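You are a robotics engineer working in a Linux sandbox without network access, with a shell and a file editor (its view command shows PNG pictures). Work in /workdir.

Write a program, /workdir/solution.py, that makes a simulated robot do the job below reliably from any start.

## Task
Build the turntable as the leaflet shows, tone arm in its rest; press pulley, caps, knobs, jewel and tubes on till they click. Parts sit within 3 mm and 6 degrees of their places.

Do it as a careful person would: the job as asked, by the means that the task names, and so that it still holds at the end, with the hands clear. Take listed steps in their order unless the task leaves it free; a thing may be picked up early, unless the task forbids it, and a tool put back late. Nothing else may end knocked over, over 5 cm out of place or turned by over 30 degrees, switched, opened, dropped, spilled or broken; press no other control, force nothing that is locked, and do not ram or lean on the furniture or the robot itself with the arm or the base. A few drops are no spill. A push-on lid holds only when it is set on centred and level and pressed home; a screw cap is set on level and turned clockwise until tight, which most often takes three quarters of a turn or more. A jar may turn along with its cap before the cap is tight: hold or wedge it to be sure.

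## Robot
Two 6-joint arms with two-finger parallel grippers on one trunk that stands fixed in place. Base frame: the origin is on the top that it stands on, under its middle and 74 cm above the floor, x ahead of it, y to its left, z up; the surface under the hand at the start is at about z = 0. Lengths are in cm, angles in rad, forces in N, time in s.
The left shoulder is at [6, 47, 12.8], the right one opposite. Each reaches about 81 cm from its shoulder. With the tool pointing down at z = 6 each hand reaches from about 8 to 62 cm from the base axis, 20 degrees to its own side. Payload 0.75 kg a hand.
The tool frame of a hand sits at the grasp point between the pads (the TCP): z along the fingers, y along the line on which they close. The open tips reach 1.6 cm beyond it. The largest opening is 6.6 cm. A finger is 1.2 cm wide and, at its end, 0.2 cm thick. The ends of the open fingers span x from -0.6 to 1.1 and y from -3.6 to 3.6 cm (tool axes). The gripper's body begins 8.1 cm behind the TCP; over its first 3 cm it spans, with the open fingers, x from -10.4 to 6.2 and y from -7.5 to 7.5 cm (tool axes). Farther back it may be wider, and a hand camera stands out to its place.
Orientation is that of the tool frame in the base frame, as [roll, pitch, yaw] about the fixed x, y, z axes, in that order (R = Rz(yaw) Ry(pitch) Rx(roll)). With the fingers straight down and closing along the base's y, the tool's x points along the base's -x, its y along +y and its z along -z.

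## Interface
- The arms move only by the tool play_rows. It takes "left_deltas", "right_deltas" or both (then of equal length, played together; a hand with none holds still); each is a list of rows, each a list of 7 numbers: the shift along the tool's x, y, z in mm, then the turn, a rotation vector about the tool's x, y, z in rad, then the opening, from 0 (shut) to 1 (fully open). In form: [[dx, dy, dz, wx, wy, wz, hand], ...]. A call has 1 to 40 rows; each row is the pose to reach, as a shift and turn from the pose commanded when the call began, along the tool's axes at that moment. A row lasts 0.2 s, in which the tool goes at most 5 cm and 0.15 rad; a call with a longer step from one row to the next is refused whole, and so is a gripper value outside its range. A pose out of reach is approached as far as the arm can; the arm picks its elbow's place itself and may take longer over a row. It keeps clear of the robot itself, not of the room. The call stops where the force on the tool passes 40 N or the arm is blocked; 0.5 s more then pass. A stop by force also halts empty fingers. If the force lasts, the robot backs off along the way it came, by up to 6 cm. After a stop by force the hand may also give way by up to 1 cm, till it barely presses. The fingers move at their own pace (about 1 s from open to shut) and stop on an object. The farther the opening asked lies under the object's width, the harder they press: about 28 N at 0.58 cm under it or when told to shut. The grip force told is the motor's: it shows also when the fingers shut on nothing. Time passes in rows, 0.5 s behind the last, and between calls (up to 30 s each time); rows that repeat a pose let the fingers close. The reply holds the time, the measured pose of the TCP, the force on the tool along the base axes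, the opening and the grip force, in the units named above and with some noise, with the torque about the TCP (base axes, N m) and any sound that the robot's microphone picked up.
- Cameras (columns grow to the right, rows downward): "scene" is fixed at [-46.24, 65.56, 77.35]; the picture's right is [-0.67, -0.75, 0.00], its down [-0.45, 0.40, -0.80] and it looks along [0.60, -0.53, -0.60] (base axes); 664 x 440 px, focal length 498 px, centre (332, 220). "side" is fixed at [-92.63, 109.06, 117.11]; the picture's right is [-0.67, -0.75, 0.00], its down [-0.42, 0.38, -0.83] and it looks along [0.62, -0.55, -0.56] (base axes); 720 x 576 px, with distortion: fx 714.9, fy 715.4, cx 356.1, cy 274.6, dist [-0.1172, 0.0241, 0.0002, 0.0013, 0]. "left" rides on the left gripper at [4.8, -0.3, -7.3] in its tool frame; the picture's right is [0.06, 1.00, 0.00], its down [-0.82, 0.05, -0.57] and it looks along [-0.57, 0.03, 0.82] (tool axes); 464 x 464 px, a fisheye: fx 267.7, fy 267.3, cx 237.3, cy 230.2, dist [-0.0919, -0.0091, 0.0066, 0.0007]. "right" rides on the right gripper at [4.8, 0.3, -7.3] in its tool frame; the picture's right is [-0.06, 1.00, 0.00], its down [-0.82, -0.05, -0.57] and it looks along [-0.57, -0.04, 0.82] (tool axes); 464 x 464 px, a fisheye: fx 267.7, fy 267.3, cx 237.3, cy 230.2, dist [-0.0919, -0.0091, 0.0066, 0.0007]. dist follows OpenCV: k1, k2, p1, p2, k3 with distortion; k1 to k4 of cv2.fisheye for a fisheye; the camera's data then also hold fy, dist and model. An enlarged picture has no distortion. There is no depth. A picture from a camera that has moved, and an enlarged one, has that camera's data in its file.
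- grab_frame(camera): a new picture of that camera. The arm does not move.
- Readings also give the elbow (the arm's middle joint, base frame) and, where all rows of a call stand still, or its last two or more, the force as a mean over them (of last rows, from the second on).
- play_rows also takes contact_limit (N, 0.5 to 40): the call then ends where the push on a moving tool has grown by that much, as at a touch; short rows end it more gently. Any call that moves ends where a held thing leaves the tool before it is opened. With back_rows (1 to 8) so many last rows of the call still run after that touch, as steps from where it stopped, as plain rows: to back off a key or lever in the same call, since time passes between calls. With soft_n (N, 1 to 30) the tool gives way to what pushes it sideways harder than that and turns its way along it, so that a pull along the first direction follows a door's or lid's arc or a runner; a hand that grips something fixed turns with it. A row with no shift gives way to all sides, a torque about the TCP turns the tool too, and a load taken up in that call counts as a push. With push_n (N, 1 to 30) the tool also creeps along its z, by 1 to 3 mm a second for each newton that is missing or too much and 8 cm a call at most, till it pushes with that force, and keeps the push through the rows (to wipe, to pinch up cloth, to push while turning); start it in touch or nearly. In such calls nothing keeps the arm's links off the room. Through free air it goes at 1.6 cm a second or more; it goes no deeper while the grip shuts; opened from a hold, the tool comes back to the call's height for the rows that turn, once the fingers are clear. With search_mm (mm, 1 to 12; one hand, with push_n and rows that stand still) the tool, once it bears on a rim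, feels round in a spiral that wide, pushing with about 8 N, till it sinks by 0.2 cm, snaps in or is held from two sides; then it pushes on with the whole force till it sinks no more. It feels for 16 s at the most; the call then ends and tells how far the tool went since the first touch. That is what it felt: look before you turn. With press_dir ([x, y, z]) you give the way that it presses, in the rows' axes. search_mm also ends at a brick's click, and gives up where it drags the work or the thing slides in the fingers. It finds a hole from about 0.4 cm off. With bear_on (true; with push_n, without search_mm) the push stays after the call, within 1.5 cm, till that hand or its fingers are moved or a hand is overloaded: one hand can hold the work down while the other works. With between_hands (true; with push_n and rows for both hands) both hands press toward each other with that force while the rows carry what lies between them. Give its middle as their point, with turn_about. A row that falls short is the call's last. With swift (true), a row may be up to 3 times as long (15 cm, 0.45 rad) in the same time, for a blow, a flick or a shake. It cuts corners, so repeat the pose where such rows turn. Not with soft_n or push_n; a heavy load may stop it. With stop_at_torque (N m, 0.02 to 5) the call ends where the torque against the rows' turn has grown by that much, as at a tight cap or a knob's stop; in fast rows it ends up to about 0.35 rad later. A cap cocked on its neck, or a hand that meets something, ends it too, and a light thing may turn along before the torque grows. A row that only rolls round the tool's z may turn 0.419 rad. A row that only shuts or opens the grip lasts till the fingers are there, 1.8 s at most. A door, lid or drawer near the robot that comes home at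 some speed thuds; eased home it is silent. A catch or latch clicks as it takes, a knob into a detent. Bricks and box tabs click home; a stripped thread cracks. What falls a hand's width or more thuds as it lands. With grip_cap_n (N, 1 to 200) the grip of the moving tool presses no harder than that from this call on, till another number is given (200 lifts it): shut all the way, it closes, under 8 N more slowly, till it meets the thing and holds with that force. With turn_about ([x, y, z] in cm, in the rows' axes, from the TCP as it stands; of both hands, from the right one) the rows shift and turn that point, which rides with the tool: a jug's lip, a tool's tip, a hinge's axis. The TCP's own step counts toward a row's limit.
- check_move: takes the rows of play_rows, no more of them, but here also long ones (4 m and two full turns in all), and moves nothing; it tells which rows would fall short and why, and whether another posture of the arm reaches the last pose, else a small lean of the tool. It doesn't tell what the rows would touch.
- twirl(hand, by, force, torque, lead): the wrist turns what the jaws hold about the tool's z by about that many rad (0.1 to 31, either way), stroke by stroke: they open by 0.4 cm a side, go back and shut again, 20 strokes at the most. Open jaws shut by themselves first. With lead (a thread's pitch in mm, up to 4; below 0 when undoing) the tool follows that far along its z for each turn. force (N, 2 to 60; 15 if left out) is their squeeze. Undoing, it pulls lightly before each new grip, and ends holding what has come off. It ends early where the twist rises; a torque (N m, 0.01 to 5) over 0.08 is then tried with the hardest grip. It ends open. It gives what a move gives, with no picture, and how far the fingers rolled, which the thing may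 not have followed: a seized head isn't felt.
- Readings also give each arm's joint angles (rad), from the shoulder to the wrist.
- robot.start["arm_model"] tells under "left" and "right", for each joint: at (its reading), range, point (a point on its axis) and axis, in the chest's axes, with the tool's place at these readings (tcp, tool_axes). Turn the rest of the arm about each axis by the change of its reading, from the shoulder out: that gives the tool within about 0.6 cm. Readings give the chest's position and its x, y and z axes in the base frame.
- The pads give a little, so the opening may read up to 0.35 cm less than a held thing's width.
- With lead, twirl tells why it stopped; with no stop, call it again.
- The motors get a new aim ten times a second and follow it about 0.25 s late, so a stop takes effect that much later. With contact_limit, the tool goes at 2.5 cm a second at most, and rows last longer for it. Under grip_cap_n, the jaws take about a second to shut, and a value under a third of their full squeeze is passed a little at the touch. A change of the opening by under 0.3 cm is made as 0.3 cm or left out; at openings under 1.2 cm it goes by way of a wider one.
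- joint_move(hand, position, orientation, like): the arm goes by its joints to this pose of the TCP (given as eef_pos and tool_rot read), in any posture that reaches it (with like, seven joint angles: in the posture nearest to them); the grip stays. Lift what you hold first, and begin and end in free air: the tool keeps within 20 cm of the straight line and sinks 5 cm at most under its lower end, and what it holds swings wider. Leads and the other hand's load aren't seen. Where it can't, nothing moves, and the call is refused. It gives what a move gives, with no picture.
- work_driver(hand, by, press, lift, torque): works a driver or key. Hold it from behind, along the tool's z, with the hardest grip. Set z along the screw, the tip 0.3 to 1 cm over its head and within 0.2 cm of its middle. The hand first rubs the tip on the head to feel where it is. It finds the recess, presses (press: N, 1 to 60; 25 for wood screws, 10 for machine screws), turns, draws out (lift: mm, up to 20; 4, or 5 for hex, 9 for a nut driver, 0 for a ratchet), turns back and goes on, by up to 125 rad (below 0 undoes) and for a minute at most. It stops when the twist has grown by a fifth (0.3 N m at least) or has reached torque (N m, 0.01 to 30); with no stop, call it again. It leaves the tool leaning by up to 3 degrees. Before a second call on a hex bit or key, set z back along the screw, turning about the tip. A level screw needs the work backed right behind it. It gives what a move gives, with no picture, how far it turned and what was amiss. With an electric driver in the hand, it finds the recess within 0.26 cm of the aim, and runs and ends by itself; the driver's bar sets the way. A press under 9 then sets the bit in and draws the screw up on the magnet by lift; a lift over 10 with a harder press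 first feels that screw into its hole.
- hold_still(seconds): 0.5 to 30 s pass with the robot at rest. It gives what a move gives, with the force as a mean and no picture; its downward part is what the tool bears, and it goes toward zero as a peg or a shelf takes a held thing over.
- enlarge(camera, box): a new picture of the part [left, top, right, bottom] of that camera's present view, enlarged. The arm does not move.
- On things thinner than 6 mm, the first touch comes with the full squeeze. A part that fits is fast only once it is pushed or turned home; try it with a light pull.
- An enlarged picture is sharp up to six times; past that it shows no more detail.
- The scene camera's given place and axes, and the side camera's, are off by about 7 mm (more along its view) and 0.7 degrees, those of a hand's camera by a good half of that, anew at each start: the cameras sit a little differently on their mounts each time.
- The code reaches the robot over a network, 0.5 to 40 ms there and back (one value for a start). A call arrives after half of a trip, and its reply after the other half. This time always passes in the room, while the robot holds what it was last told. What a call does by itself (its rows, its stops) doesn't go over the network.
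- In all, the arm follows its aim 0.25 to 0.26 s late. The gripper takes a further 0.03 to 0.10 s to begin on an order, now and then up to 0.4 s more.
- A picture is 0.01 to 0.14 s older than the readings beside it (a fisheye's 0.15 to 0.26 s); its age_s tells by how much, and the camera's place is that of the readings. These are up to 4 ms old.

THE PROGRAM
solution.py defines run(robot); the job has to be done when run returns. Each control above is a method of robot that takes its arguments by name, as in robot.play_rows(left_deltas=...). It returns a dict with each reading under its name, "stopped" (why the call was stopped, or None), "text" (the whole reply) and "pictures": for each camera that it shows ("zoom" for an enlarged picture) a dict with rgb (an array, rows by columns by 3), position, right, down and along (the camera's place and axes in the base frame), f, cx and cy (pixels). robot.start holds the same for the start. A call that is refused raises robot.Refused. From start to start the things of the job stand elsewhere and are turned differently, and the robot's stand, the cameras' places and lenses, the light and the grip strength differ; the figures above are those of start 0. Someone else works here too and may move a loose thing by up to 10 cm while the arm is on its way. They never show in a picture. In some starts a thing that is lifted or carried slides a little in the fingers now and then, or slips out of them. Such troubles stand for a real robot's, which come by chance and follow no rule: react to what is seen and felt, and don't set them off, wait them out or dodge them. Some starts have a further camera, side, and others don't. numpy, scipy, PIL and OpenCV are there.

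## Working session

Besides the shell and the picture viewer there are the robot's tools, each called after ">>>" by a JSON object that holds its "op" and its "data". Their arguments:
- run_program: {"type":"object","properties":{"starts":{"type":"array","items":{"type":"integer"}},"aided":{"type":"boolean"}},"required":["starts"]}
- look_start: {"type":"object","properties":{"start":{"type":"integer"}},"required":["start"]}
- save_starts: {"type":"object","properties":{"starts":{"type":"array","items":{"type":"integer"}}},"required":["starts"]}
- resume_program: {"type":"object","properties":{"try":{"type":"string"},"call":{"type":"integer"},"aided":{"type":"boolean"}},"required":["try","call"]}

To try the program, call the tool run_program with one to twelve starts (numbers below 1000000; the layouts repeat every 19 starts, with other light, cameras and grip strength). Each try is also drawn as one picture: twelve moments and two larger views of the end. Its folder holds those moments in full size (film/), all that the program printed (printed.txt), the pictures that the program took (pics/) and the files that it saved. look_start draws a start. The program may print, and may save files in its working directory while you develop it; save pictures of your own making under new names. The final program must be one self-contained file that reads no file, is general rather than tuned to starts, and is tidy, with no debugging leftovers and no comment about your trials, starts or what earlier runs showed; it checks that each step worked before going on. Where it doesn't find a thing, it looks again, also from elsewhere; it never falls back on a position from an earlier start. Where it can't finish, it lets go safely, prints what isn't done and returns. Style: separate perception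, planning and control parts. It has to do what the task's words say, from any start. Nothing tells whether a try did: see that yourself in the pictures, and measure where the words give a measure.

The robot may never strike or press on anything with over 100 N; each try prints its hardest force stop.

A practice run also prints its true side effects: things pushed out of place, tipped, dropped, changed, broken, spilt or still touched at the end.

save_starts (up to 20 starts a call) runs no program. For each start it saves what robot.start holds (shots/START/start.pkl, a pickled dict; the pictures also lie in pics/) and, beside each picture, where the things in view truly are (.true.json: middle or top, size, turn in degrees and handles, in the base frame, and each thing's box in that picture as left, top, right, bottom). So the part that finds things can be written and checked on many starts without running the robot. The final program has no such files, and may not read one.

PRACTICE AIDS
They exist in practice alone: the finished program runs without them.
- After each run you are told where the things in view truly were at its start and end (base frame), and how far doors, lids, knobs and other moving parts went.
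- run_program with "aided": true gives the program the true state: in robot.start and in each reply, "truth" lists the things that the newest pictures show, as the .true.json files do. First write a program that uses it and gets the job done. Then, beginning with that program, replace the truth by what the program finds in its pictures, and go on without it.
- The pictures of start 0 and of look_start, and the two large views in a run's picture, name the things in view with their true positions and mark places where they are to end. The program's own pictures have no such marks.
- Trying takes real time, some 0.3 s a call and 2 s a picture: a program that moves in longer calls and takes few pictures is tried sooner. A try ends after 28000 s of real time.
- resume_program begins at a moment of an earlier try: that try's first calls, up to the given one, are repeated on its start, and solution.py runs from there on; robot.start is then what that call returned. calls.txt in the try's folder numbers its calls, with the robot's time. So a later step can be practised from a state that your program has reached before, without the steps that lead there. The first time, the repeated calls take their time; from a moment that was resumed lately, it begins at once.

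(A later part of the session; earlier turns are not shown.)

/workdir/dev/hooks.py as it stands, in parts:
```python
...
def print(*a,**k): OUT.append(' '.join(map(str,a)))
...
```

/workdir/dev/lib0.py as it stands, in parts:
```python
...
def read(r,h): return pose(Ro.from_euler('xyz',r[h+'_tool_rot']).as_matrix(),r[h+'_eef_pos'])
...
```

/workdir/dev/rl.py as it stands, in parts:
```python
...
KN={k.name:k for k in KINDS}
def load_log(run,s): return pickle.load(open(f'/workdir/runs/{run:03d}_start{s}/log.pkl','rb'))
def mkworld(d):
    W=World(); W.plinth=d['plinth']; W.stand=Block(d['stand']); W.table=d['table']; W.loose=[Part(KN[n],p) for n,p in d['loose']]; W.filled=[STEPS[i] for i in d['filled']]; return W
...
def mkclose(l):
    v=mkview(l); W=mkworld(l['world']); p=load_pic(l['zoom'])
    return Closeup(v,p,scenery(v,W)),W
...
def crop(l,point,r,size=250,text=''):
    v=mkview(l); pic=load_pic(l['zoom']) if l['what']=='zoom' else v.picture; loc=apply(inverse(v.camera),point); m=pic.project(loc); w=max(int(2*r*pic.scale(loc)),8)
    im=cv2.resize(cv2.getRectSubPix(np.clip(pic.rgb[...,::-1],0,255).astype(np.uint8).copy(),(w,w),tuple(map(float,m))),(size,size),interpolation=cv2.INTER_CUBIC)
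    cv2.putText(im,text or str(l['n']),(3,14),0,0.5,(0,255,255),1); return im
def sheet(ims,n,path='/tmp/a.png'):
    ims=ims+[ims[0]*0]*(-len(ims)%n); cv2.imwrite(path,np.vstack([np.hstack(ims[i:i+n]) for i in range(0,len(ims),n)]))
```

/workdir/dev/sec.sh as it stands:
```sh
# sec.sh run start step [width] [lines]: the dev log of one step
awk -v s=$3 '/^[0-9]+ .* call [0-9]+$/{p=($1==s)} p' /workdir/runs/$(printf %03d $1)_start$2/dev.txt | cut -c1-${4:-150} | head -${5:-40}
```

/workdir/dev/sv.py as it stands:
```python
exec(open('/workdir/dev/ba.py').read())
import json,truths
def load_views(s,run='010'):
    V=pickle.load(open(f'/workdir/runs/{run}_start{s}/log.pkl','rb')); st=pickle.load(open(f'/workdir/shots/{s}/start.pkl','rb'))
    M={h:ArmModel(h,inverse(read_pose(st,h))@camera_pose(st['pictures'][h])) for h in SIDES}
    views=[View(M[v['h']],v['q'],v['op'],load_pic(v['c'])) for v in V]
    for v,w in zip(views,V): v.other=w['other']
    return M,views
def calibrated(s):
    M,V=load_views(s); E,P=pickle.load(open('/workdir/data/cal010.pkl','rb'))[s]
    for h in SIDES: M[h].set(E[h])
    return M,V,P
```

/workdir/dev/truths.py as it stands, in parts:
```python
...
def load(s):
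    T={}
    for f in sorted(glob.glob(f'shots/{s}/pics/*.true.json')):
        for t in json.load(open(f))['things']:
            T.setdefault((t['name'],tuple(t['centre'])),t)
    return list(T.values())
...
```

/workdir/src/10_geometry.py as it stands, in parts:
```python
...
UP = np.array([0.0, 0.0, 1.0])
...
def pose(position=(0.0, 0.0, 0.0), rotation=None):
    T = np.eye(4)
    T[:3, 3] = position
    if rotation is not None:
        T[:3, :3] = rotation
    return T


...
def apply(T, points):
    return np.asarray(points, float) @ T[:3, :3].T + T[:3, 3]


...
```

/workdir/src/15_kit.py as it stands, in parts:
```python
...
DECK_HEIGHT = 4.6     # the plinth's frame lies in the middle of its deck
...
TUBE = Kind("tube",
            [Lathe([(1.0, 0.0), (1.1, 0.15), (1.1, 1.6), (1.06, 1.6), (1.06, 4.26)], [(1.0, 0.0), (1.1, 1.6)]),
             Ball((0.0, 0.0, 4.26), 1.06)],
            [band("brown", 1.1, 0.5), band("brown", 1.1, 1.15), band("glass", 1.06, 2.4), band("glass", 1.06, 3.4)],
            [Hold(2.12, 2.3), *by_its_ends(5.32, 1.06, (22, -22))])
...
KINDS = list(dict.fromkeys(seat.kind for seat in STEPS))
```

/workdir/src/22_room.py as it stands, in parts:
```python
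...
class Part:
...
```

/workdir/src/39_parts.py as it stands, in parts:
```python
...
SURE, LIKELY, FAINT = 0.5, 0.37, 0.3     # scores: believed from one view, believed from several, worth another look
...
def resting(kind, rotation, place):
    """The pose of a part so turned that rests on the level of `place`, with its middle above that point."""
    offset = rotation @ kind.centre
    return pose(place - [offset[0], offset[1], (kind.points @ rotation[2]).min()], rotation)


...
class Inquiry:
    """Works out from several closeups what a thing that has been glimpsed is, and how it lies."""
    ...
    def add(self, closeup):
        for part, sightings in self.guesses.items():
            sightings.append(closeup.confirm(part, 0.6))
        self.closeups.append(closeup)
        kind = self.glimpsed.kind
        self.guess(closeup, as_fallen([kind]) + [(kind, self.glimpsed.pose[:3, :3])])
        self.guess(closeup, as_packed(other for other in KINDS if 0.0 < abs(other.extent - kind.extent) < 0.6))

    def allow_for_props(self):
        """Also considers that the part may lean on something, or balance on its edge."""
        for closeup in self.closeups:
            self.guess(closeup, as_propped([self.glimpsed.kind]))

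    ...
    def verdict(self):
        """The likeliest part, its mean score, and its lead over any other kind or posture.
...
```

View /tmp/a.png

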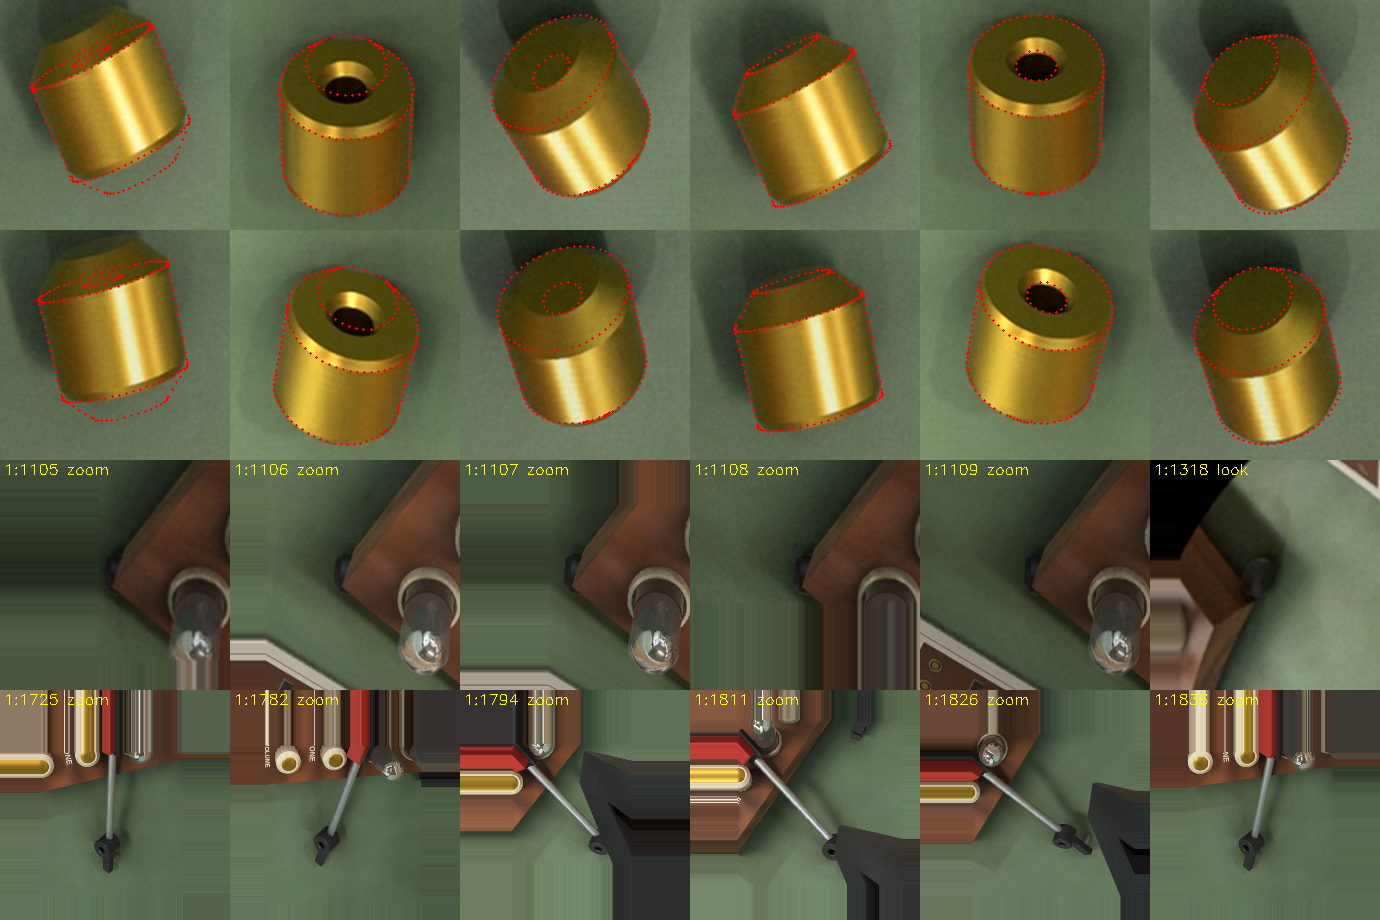

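```bash
cd /workdir; bash dev/sec.sh 38 10 15 150 200 | grep -E "verdict|trying|move" | head -24; bash dev/sec.sh 38 7 18 150 200 | grep -E "verdict|trying|move" | head -14;  bash dev/sec.sh 38 3 18 150 200 | grep -E "verdict|trying|move" | head -12; bash dev/sec.sh 38 3 16 150 200 | grep -E "verdict.*rest|trying|move" | head -12
```

```text
 move  left 0 0 up seat [18.94, -1.88, 0.65] cost 1.15 cpu 0
spindle cap: the left hand does not hold the part; trying again
  verdict 1 spindle cap t0 [17.6, 0.9, 0.6] TRUE180 0.52 0.02 call 919
  verdict 2 spindle cap t0 [17.7, 0.9, 0.8] TRUE180 0.53 0.01 call 923
  verdict 3 spindle cap t0 [17.7, 0.9, 0.8] TRUE180 0.52 0.01 call 927
  verdict 3 spindle cap t0 [17.7, 0.9, 0.8] TRUE180 0.52 0.01 call 927
 move  left 0 -12 up seat [17.65, 0.87, 0.79] cost 1.37 cpu 9
spindle cap: it does not go onto its seat; trying again
  verdict 1 spindle cap t0 [17.6, 0.9, 0.6] TRUE180 0.52 0.03 call 1001
  verdict 2 spindle cap t0 [17.6, 0.9, 0.6] TRUE180 0.54 0.01 call 1005
  verdict 3 spindle cap t0 [17.6, 1.0, 0.7] TRUE180 0.52 0.01 call 1009
  verdict 3 spindle cap t0 [17.6, 1.0, 0.7] TRUE180 0.52 0.01 call 1009
 move  left 0 0 up seat [17.63, 1.0, 0.74] cost 1.41 cpu 9
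spindle cap: it is not in its place; trying again
  verdict 1 spindle cap t90 [36.8, 24.2, 9.8]  0.42 0.01 call 1059
  verdict 2 spindle cap t90 [36.6, 24.2, 9.8]  0.37 0.01 call 1062
  verdict 3 spindle cap t90 [36.8, 24.3, 9.8]  0.4 0.01 call 1065
  verdict 3 spindle cap t90 [36.8, 24.3, 9.8]  0.4 0.01 call 1065
 move  left 0 50 ly seat [36.84, 24.3, 9.84] cost 3.79 cpu 18
  verdict 1 spindle cap t0 [32.1, 19.4, 9.3] TRUE0 0.62 0.24 call 1086
  verdict 2 spindle cap t0 [32.0, 19.6, 9.4] TRUE0 0.61 0.18 call 1090
  verdict 2 spindle cap t0 [32.0, 19.6, 9.4] TRUE0 0.61 0.18 call 1090
 move  left 0 12 up seat [31.97, 19.59, 9.38] cost 1.53 cpu 9
  verdict 1 spindle cap t90 [29.4, 22.0, 9.7]  0.45 0.01 call 1111
 move  left 90 20 up seat [2.63, 16.58, 1.54] cost 1.62 cpu 0
tone arm: the left hand does not hold the part; trying again
  verdict 1 tone arm t0 [14.3, 2.6, 1.5] TRUE90 0.54 0.01 call 905
  verdict 2 tone arm t90 [14.1, 2.4, 1.1] TRUE90 0.57 0.03 call 909
  verdict 3 tone arm t90 [14.1, 2.4, 1.1] TRUE90 0.56 0.02 call 913
  verdict 3 tone arm t90 [14.1, 2.4, 1.1] TRUE90 0.56 0.02 call 913
tone arm: it seems to lie out of reach; trying again
  verdict 1 tone arm t90 [14.7, 2.3, 1.1] TRUE90 0.5 0.01 call 926
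  verdict 2 tone arm t0 [13.5, 3.7, 1.5]  0.52 0.01 call 930
  verdict 3 tone arm t0 [13.5, 3.7, 1.5]  0.51 0.01 call 933
  verdict 3 tone arm t0 [13.5, 3.7, 1.5]  0.51 0.01 call 933
 move  left -90 0 up seat [13.54, 3.75, 1.52] cost 1.31 cpu 15
tone arm: the left hand does not hold the part; trying again
  verdict 1 tone arm t90 [14.1, 3.3, 1.1] TRUE90 0.46 0.0 call 948
 move  left 90 0 up seat [14.11, 0.08, 1.53] cost 1.1 cpu 0
tone arm: the left hand does not hold the part; trying again
  verdict 1 tone arm t0 [12.9, -0.3, 1.5] TRUE90 0.55 0.0 call 1194
  verdict 2 tone arm t90 [13.1, -0.7, 1.1] TRUE90 0.55 0.01 call 1198
  verdict 3 tone arm t90 [13.1, -0.3, 1.1] TRUE90 0.52 0.0 call 1202
  verdict 3 tone arm t90 [13.1, -0.3, 1.1] TRUE90 0.52 0.0 call 1202
tone arm: it seems to lie out of reach; trying again
  verdict 1 tone arm t90 [13.1, -0.3, 1.1] TRUE90 0.53 0.02 call 1209
  verdict 2 tone arm t0 [12.7, 0.6, 1.5] TRUE90 0.52 0.01 call 1213
  verdict 3 tone arm t0 [13.0, -1.0, 1.5] TRUE90 0.51 0.0 call 1217
  verdict 3 tone arm t0 [13.0, -1.0, 1.5] TRUE90 0.51 0.0 call 1217
 move  left 90 12 up seat [13.0, -0.95, 1.52] cost 1.29 cpu 18
 move  right 0 12 up seat [36.02, -10.6, 2.87] cost 1.19 cpu 0
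arm rest: the right hand does not hold the part; trying again
  verdict 1 arm rest t90 [44.8, 0.5, 1.0] TRUE92 0.5 0.14 call 962
  verdict 2 arm rest t90 [44.8, 0.5, 1.0] TRUE92 0.5 0.11 call 966
  verdict 3 arm rest t90 [44.8, 0.5, 1.0] TRUE92 0.51 0.12 call 970
  verdict 3 arm rest t90 [44.8, 0.5, 1.0] TRUE92 0.51 0.12 call 970
 move capacitor right 0 -125 DOWN relay [45.35, -8.02, 1.87] cost 7.38 cpu 31
arm rest: it seems to lie out of reach; trying again
  verdict 1 arm rest t0 [42.1, -0.5, 7.5]  0.15 0.06 call 1005
  verdict 1 arm rest t0 [42.1, -0.5, 7.5]  0.15 0.06 call 1005
  verdict 1 arm rest t90 [44.3, 3.0, 1.1]  0.41 0.01 call 1008
  verdict 2 arm rest t90 [45.4, 1.2, 1.0] TRUE92 0.37 0.04 call 1012
```

```bash
cd /workdir; python3 dev/inq2.py 38:10:919 38:7:905 38:3:1194 38:3:962
```

```text
38:10:919
   spindle cap t0 h109 [17.7, 0.9, 0.8] 0.52 | e0.36 c0.69 g0.81 | e0.39 c0.66 g0.96 | e0.39 c0.59 g0.69
   spindle cap t180 h83 [17.6, 0.9, 0.6] 0.51 | e0.37 c0.59 g0.81 | e0.42 c0.61 g0.96 | e0.45 c0.43 g0.70
38:7:905
   tone arm t90 h-146 [14.1, 2.4, 1.1] 0.56 | e0.47 c0.42 g0.96 | e0.52 c0.65 g0.90 | e0.53 c0.37 g0.94
   tone arm t0 h-82 [14.3, 2.6, 1.5] 0.54 | e0.39 c0.67 g0.89 | e0.37 c0.78 g0.88 | e0.35 c0.71 g0.91
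38:3:1194
   tone arm t0 h156 [12.7, 0.2, 1.5] 0.53 | e0.33 c0.88 g0.92 | e0.32 c0.92 g0.75 | e0.35 c0.79 g0.88
   tone arm t90 h7 [13.1, -0.3, 1.1] 0.52 | e0.39 c0.61 g0.83 | e0.47 c0.58 g0.89 | e0.34 c0.61 g0.80
38:3:962
   arm rest t90 h-87 [44.8, 0.5, 1.0] 0.51 | e0.36 c0.68 g0.72 | e0.42 c0.51 g0.72 | e0.49 c0.62 g0.61
   tube t90 h-177 [45.5, 3.2, 1.1] 0.40 | e0.20 c0.63 g0.50 | e0.28 c0.73 g0.39 | e0.35 c0.77 g0.40
```

View /tmp/a.png

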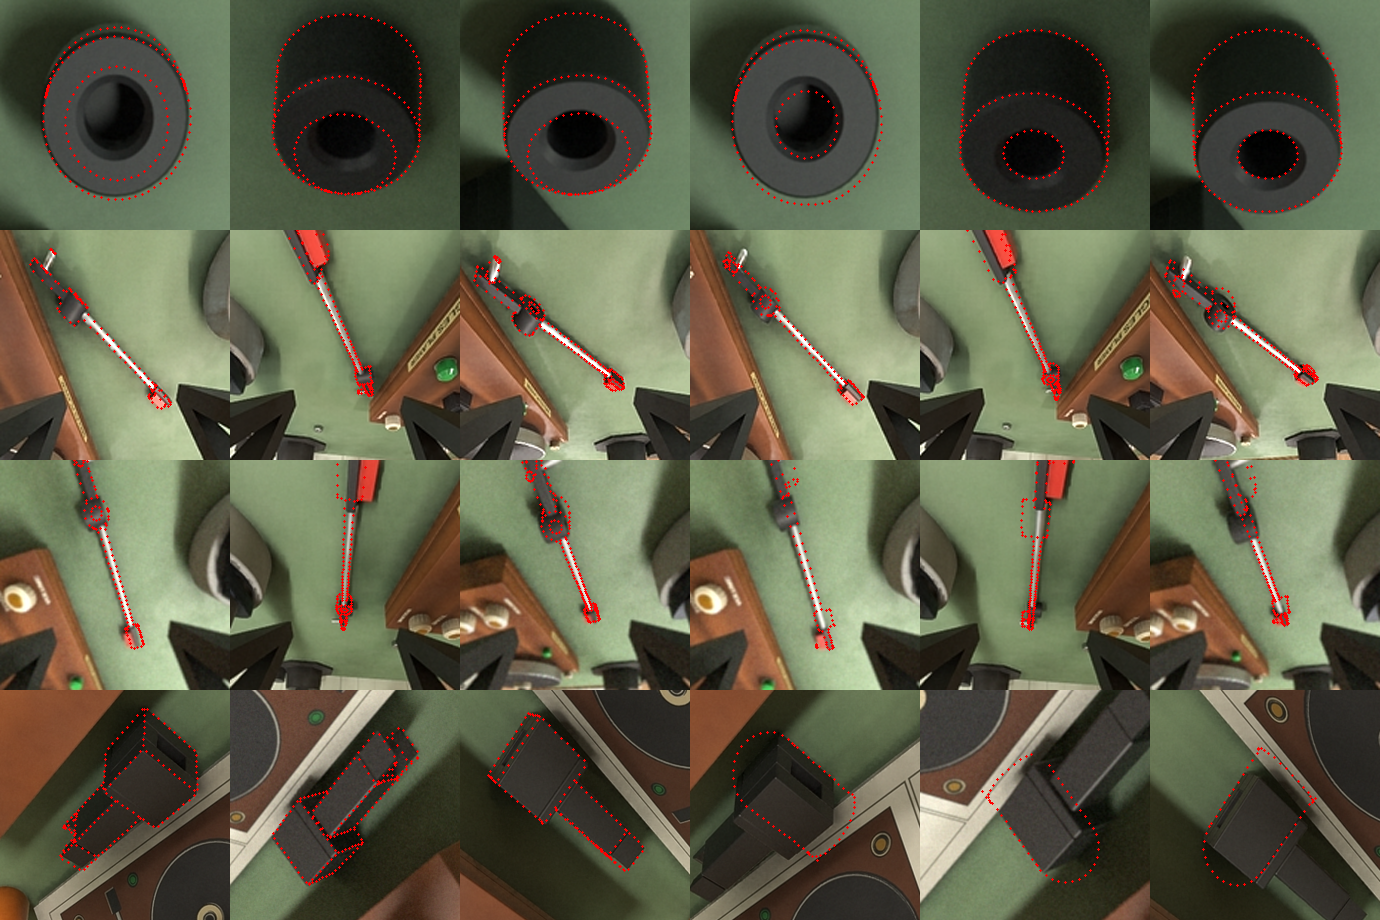

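```bash
cd /workdir; sed -n 95,192p src/30_picture.py; python3 - <<'EOF'
import pickle
C=pickle.load(open('runs/038_start1/calls.pkl','rb'))
for c in C[146:150]:
    for t in c.get('truth',[]):
        if 'pulley' in t['name']: print(t)
EOF
```

```text
            clarity = cv2.dilate(strength / (strength + EDGE_HALF), np.ones((2 * slack + 1,) * 2))
            maps.append(cv2.GaussianBlur(clarity, (0, 0), 0.5 + 0.5 * slack))
        return maps


def showing(picture, T, points, screens):
    """Which points of a thing that stands at T are in the picture and not behind the screens.

    `screens` lists (solids, pose) of other things that may stand in the way.
    """
    keep = picture.shows(apply(T, points))
    for others, at in screens:
        keep[keep] = ~hidden_by(others, inverse(at)[:3, 3], apply(inverse(at) @ T, points[keep]))
    return keep


def edges_in(picture, solids, T, screens=(), pitch=4.0, most=900):
    """The edge points and tangents of `solids` (in their own frame) that show when they stand at T."""
    nearest = min((apply(T, solid.centre) for solid in solids), key=np.linalg.norm)
    points, tangents = visible_edges(solids, inverse(T)[:3, 3], max(pitch / picture.scale(nearest), 0.02))
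    keep = np.flatnonzero(showing(picture, T, points, screens))
    keep = keep[np.unique(np.linspace(0, len(keep) - 1, min(most, len(keep))).astype(int))]
    return points[keep], tangents[keep]


def sweep(picture, solids, T, reach, screens=(), slack=1, marks=()):
    """Slide the outline of `solids` over the picture by up to `reach` pixels. Returns the best score and pose.

    `marks` pairs further points of the solids with maps that tell how well each pixel suits them.
    """
    points, tangents = edges_in(picture, solids, T, screens, most=300)
    if len(points) < 10:
        return 0.0, T
    pixels, normals = picture.trace(apply(T, points), tangents @ T[:3, :3].T)
    bins = np.round(np.arctan2(normals[:, 1], normals[:, 0]) * 8 / math.pi).astype(int) % 8
    maps, reach = picture.edge_maps(slack), int(reach)
    scores = summed_windows([maps[k] for k in bins], pixels, reach)
    if marks:
        spots, suits = zip(*marks)
        scores = (scores + summed_windows(suits, picture.project(apply(T, spots)), reach)) / 2
    v, u = np.unravel_index(np.argmax(scores), scores.shape)
    middle = pixels.mean(0)
    turn = turn_between(*picture.rays([middle, middle + [u - reach, v - reach]]))
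    return float(scores[v, u]), pose(rotation=turn) @ T


def summed_windows(maps, pixels, reach):
    """The mean of the square windows about each pixel in its map."""
    total, side = np.zeros((2 * reach + 1,) * 2, np.float32), 2 * reach + 1
    for image, (u, v) in zip(maps, np.round(pixels).astype(int) - reach):
        window = image[max(v, 0):max(v + side, 0), max(u, 0):max(u + side, 0)]
        total[max(-v, 0):, max(-u, 0):][:window.shape[0], :window.shape[1]] += window
    return total / len(pixels)


@dataclass
class Fit:
    pose: np.ndarray          # of the thing, in the camera's frame
    information: np.ndarray   # what the edges alone tell about nudges of that pose
    support: float            # how clearly the expected edges were found, 0 to 1
    count: int                # edge points that were looked for


def fit_edges(pictures, solids, start, prior, screens=(), reaches=(8, 5, 3, 2, 2), expected=None):
    """Move `solids` from pose `start` till their edges lie on those of the pictures (all from one viewpoint).

    `prior` is the information matrix that holds the pose near `expected`.
    """
    T, expected = start, start if expected is None else expected
    information, support, count = np.zeros((6, 6)), 0.0, 0
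    for reach in reaches:
        found = []
        for picture in pictures:
            points, tangents = edges_in(picture, solids, T, screens)
            if len(points) > 5:
                pixels, normals = picture.trace(apply(T, points), tangents @ T[:3, :3].T)
                offsets, clarity = picture.find_edges(pixels, normals, reach)
                found.append((picture, points, normals, (pixels * normals).sum(1) + offsets, clarity))
        if not found:
            return Fit(T, np.zeros((6, 6)), 0.0, 0)

        def misses(at):
            return np.concatenate([(p.project(apply(at, points)) * normals).sum(1) - levels
                                   for p, points, normals, levels, _ in found])

        clarity = np.concatenate([entry[4] for entry in found])
        miss = misses(T)
        slopes = np.stack([(misses(nudged(T, step)) - miss) / 1e-4 for step in 1e-4 * np.eye(6)], 1)
        pull, step = difference(expected, T), np.zeros(6)
        for width in (0.6 * reach, 0.4 * reach, 0.3 * reach, 0.25 * reach):
            weights = clarity ** 2 / (1 + ((miss + slopes @ step) / width) ** 2) ** 2 / (0.75 * reach) ** 2
            information = slopes.T @ (weights[:, None] * slopes)
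            step = np.linalg.solve(information + prior, prior @ pull - slopes.T @ (weights * miss))
        T = nudged(T, step)
        support, count = float(np.mean(clarity * np.exp(-((miss + slopes @ step) / 1.2) ** 2))), len(miss)
    return Fit(T, information, support, count)


{'name': 'motor pulley', 'centre': [13.8, -12.2, 0.7], 'size': [1.5, 1.5, 1.4], 'yaw': 11.0, 'tilt': 87, 'foot_top_z': [-0.3, 1.8]}
{'name': 'motor pulley', 'centre': [13.8, -12.2, 0.7], 'size': [1.5, 1.5, 1.4], 'yaw': 11.0, 'tilt': 87, 'foot_top_z': [-0.3, 1.8]}
{'name': 'motor pulley', 'centre': [13.8, -12.2, 0.7], 'size': [1.5, 1.5, 1.4], 'yaw': 11.0, 'tilt': 87, 'foot_top_z': [-0.3, 1.8]}
{'name': 'motor pulley', 'centre': [13.8, -12.2, 0.7], 'size': [1.5, 1.5, 1.4], 'yaw': 11.0, 'tilt': 87, 'foot_top_z': [-0.3, 1.8]}
```

```bash
cd /workdir; cat > dev/mkinq.py <<'EOF'
# mkinq.py run ... : collects the inspections of aided runs, with the truth, in data/inq/
import sys; A=sys.argv[1:]; sys.argv=sys.argv[:1]
exec(open('/workdir/dev/rl.py').read()); import glob
os.makedirs('data/inq',exist_ok=True); n=collections.Counter()
for r in map(int,A):
  for d in sorted(glob.glob(f'runs/{r:03d}_start*')):
    s=int(d.split('start')[1]); L=load_log(r,s); C=pickle.load(open(d+'/calls.pkl','rb')); groups=[]
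    for l in L:
        if l['what']=='zoom' and min(abs(k.extent+2-l['radius']) for k in KINDS)<1e-6 and C[l['n']-1].get('phase')!='check_fitted':
            if groups and np.allclose(groups[-1][0]['point'],l['point']) and l['n']-groups[-1][-1]['n']<8: groups[-1].append(l)
            else: groups.append([l])
    for Z in groups:
        kind=min(KINDS,key=lambda k:abs(k.extent+2-Z[0]['radius'])); p=Z[0]['point']
        T=[t for c in C[Z[0]['n']-3:Z[-1]['n']] for t in c.get('truth',[]) if math.dist(t['centre'],p)<max(1.6,0.6*kind.extent) and 'plinth' not in t['name']]
        T=[t for t in T if kind.name in t['name']]
        if kind is TUBE: continue
        pickle.dump(dict(Z=Z,kind=kind.name,truth=T[-1] if T else None),open(f'data/inq/{r}_{s}_{Z[0]["n"]}.pkl','wb')); n[kind.name,round(T[-1]['tilt']/45)*45 if T else None]+=1
print(sorted(n.items(),key=str))
EOF
python3 dev/mkinq.py 36 38; du -sh data/inq; df -h /workdir | tail -1
cat > dev/inqshow.py <<'EOF'
import sys; A=sys.argv[1:]; sys.argv=sys.argv[:1]
exec(open('/workdir/dev/rl.py').read()); import glob
ims=[];seen=collections.Counter()
for f in sorted(glob.glob('data/inq/*.pkl')):
    d=pickle.load(open(f,'rb')); t=d['truth']
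    if t and d['kind'] in('idler cap','lamp jewel','knob','spindle cap') and t['tilt']>70:
        key=d['kind'],t['tilt']>150
        if seen[key]<1: seen[key]+=1; ims+=[(key,crop(l,np.array(l['point']),1.6,230,f'{key} {t["tilt"]}')) for l in (d['Z']*2)[:3]]
sheet([i for _,i in sorted(ims,key=lambda x:x[0])],6)
EOF
python3 dev/inqshow.py
```

```text
[(('arm pillar', 0), 3), (('arm pillar', 90), 5), (('arm rest', 0), 6), (('arm rest', 90), 8), (('arm rest', None), 3), (('capacitor', 180), 1), (('capacitor', 90), 11), (('counterweight', 0), 7), (('drive drum', 0), 10), (('drive drum', None), 1), (('idler cap', 0), 4), (('idler cap', 180), 2), (('idler cap', 90), 4), (('idler cap', None), 2), (('idler wheel', 0), 5), (('idler wheel', 180), 3), (('idler wheel', 45), 3), (('idler wheel', 90), 2), (('idler wheel', None), 6), (('knob', 0), 6), (('knob', 180), 4), (('knob', 90), 6), (('knob', None), 20), (('lamp jewel', 0), 7), (('lamp jewel', 90), 3), (('lamp jewel', None), 4), (('motor pulley', 0), 10), (('motor pulley', 90), 4), (('motor pulley', None), 2), (('motor', 0), 7), (('motor', 45), 4), (('motor', 90), 2), (('motor', None), 1), (('platter', 0), 8), (('spindle cap', 0), 5), (('spindle cap', 180), 3), (('spindle cap', 90), 2), (('spindle cap', None), 30), (('thrust bearing', 0), 7), (('thrust bearing', 180), 3), (('thrust bearing', 90), 3), (('tone arm', 0), 5), (('tone arm', 90), 14)]
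302M	data/inq
/dev/vda        252G  7.8G   74G  10% /
```

View /tmp/a.png

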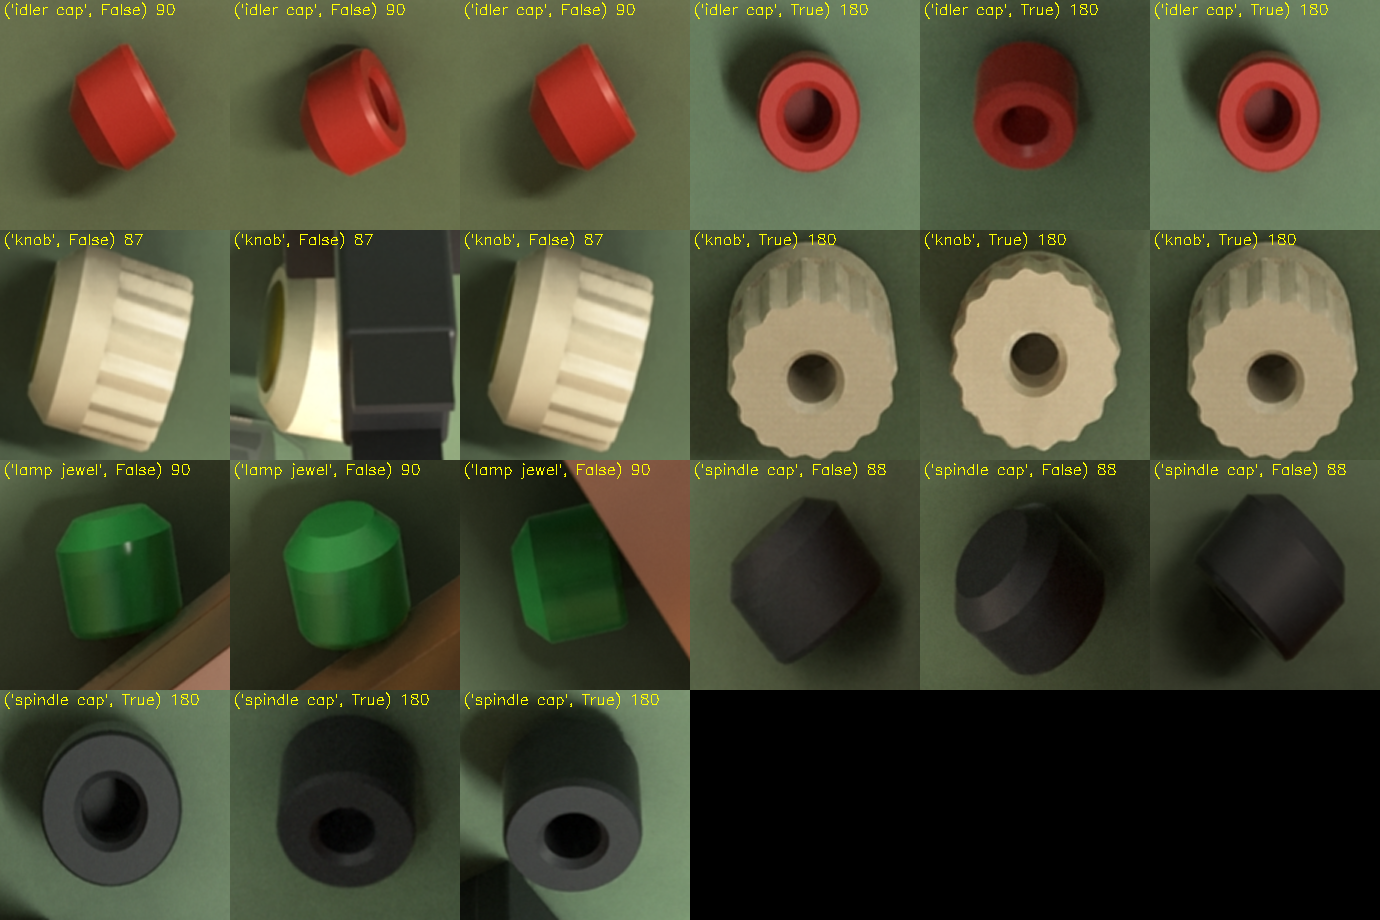

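```bash
cd /workdir; cat > dev/inqeval.py <<'EOF'
# inqeval.py part/parts out [kinds=..] : repeats the stored inspections; prints the margin of the true posture
import sys; A=sys.argv[1:]; sys.argv=sys.argv[:1]
exec(open('/workdir/dev/rl.py').read()); import glob,json; cv2.setNumThreads(1)
opt=dict(a.split('=') for a in A[1:]); i,n=map(int,A[0].split('/'))
if 'x' in opt: exec(open(opt['x']).read())
tilt=lambda p: np.degrees(np.arccos(p.pose[2,2].clip(-1,1)))
for f in sorted(glob.glob('data/inq/*.pkl'))[i::n]:
    d=pickle.load(open(f,'rb')); Z,t,kind=d['Z'],d['truth'],KN[d['kind']]
    if 'kinds' in opt and kind.name.replace(' ','_') not in opt['kinds'].split(','): continue
    if 'true' in opt and not t: continue
    p=Z[0]['point']; level=0.0 if p[2]<4.6 else DECK_HEIGHT if p[2]<8.8 else 8.8
    R=min(kind.rests,key=lambda R:abs(apply(resting(kind,R,UP*level),kind.centre)[2]-p[2])); g=Part(kind,resting(kind,R,np.array([p[0],p[1],level])))
    I=Inquiry(mkworld(Z[0]['world']),g)
    for l in Z: I.add(mkclose(l)[0])
    if len(Z)>1 and I.verdict()[1]<SURE and 'noprop' not in opt: I.allow_for_props()
    v,sc,lead=I.verdict()
    ok=lambda q: t and q.kind is kind and (abs(tilt(q)-t['tilt'])<20 or kind.reversible and abs(180-tilt(q)-t['tilt'])<20)
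    right=max([np.mean([x.score for x in S]) for q,S in I.guesses.items() if ok(q)],default=0)
    print(json.dumps(dict(f=f[9:-4],kind=kind.name,true=t and t['tilt'],n=len(Z),got=v and f'{v.kind.name if v.kind is not kind else ""} {tilt(v):.0f}',same=bool(v and v.kind is kind),score=round(sc,2),margin=round(lead if v and ok(v) else right-sc,2))),flush=True)
EOF
cat > dev/inqeval.sh <<'EOF'
export OMP_NUM_THREADS=1 OPENBLAS_NUM_THREADS=1; cd /workdir; o=$1; shift
python3 dev/inqeval.py 0/2 "$@" > /tmp/e0.txt & python3 dev/inqeval.py 1/2 "$@" > /tmp/e1.txt; wait; cat /tmp/e0.txt /tmp/e1.txt > /tmp/$o.json; python3 dev/inqsum.py $o
EOF
cat > dev/inqsum.py <<'EOF'
import json,sys,collections
D=[json.loads(l) for l in open(f'/tmp/{sys.argv[1]}.json')]; G=collections.defaultdict(list)
for d in D: G[d['kind'],'-' if d['true'] is None else str(round(d['true']/45)*45)].append(d)
for k,L in sorted(G.items()):
    if k[1]=='-': print(*k,len(L),'accepted:',*[f"{d['f']}:{d['score']}" for d in L if d['score']>.37 and d['same'] and d['n']>1])
    else: print(*k,'margins',*[int(100*x) for x in sorted(d['margin'] for d in L)],'| least score',min(d['score'] for d in L),*[f"{d['f']}->{d['got']}" for d in L if d['margin']<=0])
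EOF
time bash dev/inqeval.sh base
```

```text
Still running in the background as job /tmp/bash_jobs.1000/7140fb1ce32a (pid 31438).
```

```bash
cat /tmp/bash_jobs.1000/7140fb1ce32a/std*
```

```text
real	13m53.222s
user	24m44.350s
sys	0m2.323s
arm pillar 0 margins 19 43 45 | least score 0.5
arm pillar 90 margins 16 28 31 33 42 | least score 0.61
arm rest - 3 accepted:
arm rest 0 margins 16 17 19 19 19 23 | least score 0.57
arm rest 90 margins -3 10 11 12 12 13 18 22 | least score 0.46 38_1_1388-> 119
capacitor 180 margins 11 | least score 0.7
capacitor 90 margins 1 1 1 1 2 4 4 4 6 7 7 | least score 0.58
counterweight 0 margins 8 20 25 28 30 31 32 | least score 0.51
drive drum - 1 accepted: 38_7_284:0.7
drive drum 0 margins 37 38 38 45 46 46 47 48 49 49 | least score 0.66
idler cap - 2 accepted: 36_13_477:0.59 38_7_325:0.66
idler cap 0 margins 14 15 15 16 | least score 0.68
idler cap 180 margins 10 11 | least score 0.55
idler cap 90 margins 5 8 12 18 | least score 0.52
idler wheel - 6 accepted:
idler wheel 0 margins 0 23 32 33 33 | least score 0.0 38_10_237->None
idler wheel 180 margins 24 28 38 | least score 0.68
idler wheel 45 margins 38 38 38 | least score 0.62
idler wheel 90 margins 1 2 | least score 0.57
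knob - 20 accepted: 36_13_792:0.47 38_0_436:0.84 38_3_584:0.82 38_4_439:0.73 38_7_431:0.72 38_7_526:0.71 38_8_399:0.56 36_17_408:0.57 36_2_629:0.65 36_6_440:0.8 38_10_555:0.78 38_1_714:0.82 38_3_546:0.72 38_4_401:0.72 38_4_493:0.67 38_7_490:0.81 38_8_529:0.8
knob 0 margins 8 11 13 13 15 18 | least score 0.73
knob 180 margins 17 19 20 21 | least score 0.62
knob 90 margins 7 9 10 12 13 16 | least score 0.52
lamp jewel - 4 accepted: 36_6_339:0.57 38_3_414:0.42
lamp jewel 0 margins 11 12 13 13 13 14 21 | least score 0.65
lamp jewel 90 margins 6 11 13 | least score 0.42
motor - 1 accepted:
motor 0 margins 23 24 25 25 27 27 38 | least score 0.66
motor 45 margins 9 9 15 15 | least score 0.66
motor 90 margins 7 15 | least score 0.65
motor pulley - 2 accepted:
motor pulley 0 margins 7 7 9 10 11 12 13 13 14 15 | least score 0.61
motor pulley 90 margins -1 -1 0 1 | least score 0.49 38_1_239-> 13 38_1_148-> 11 38_1_331-> 13
platter 0 margins 79 79 81 82 83 83 85 85 | least score 0.79
spindle cap - 30 accepted: 38_1_1364:0.38 38_10_1059:0.4 38_1_1193:0.39 38_1_1442:0.38
spindle cap 0 margins 5 7 12 17 18 | least score 0.61
spindle cap 180 margins -1 -1 8 | least score 0.52 38_10_1001-> 0 38_10_919-> 0
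spindle cap 90 margins 13 16 | least score 0.5
thrust bearing 0 margins 23 25 25 25 25 30 34 | least score 0.71
thrust bearing 180 margins 16 30 33 | least score 0.69
thrust bearing 90 margins 1 2 2 | least score 0.74
tone arm 0 margins 13 16 19 20 21 | least score 0.61
tone arm 90 margins -2 -1 0 1 2 3 3 4 4 4 4 5 11 13 | least score 0.52 38_3_1209-> 90 38_3_1307-> 0 38_3_1194-> 0
```

```bash
cd /workdir; cat > dev/inqshow.py <<'EOF'
import sys; A=sys.argv[1:]; sys.argv=sys.argv[:1]
exec(open('/workdir/dev/rl.py').read()); import glob
ims=[];seen=collections.Counter()
for f in sorted(glob.glob('data/inq/*.pkl')):
    d=pickle.load(open(f,'rb')); t=d['truth']
    if t and d['kind']==A[0] and t['tilt']>70 and len(ims)<int(A[2]):
        ims+=[crop(l,np.array(l['point']),float(A[1]),200,f[9:-4]) for l in d['Z']]
sheet(ims[:int(A[2])],7)
EOF
python3 dev/inqshow.py capacitor 2.8 21
```

```text
(no output)
```

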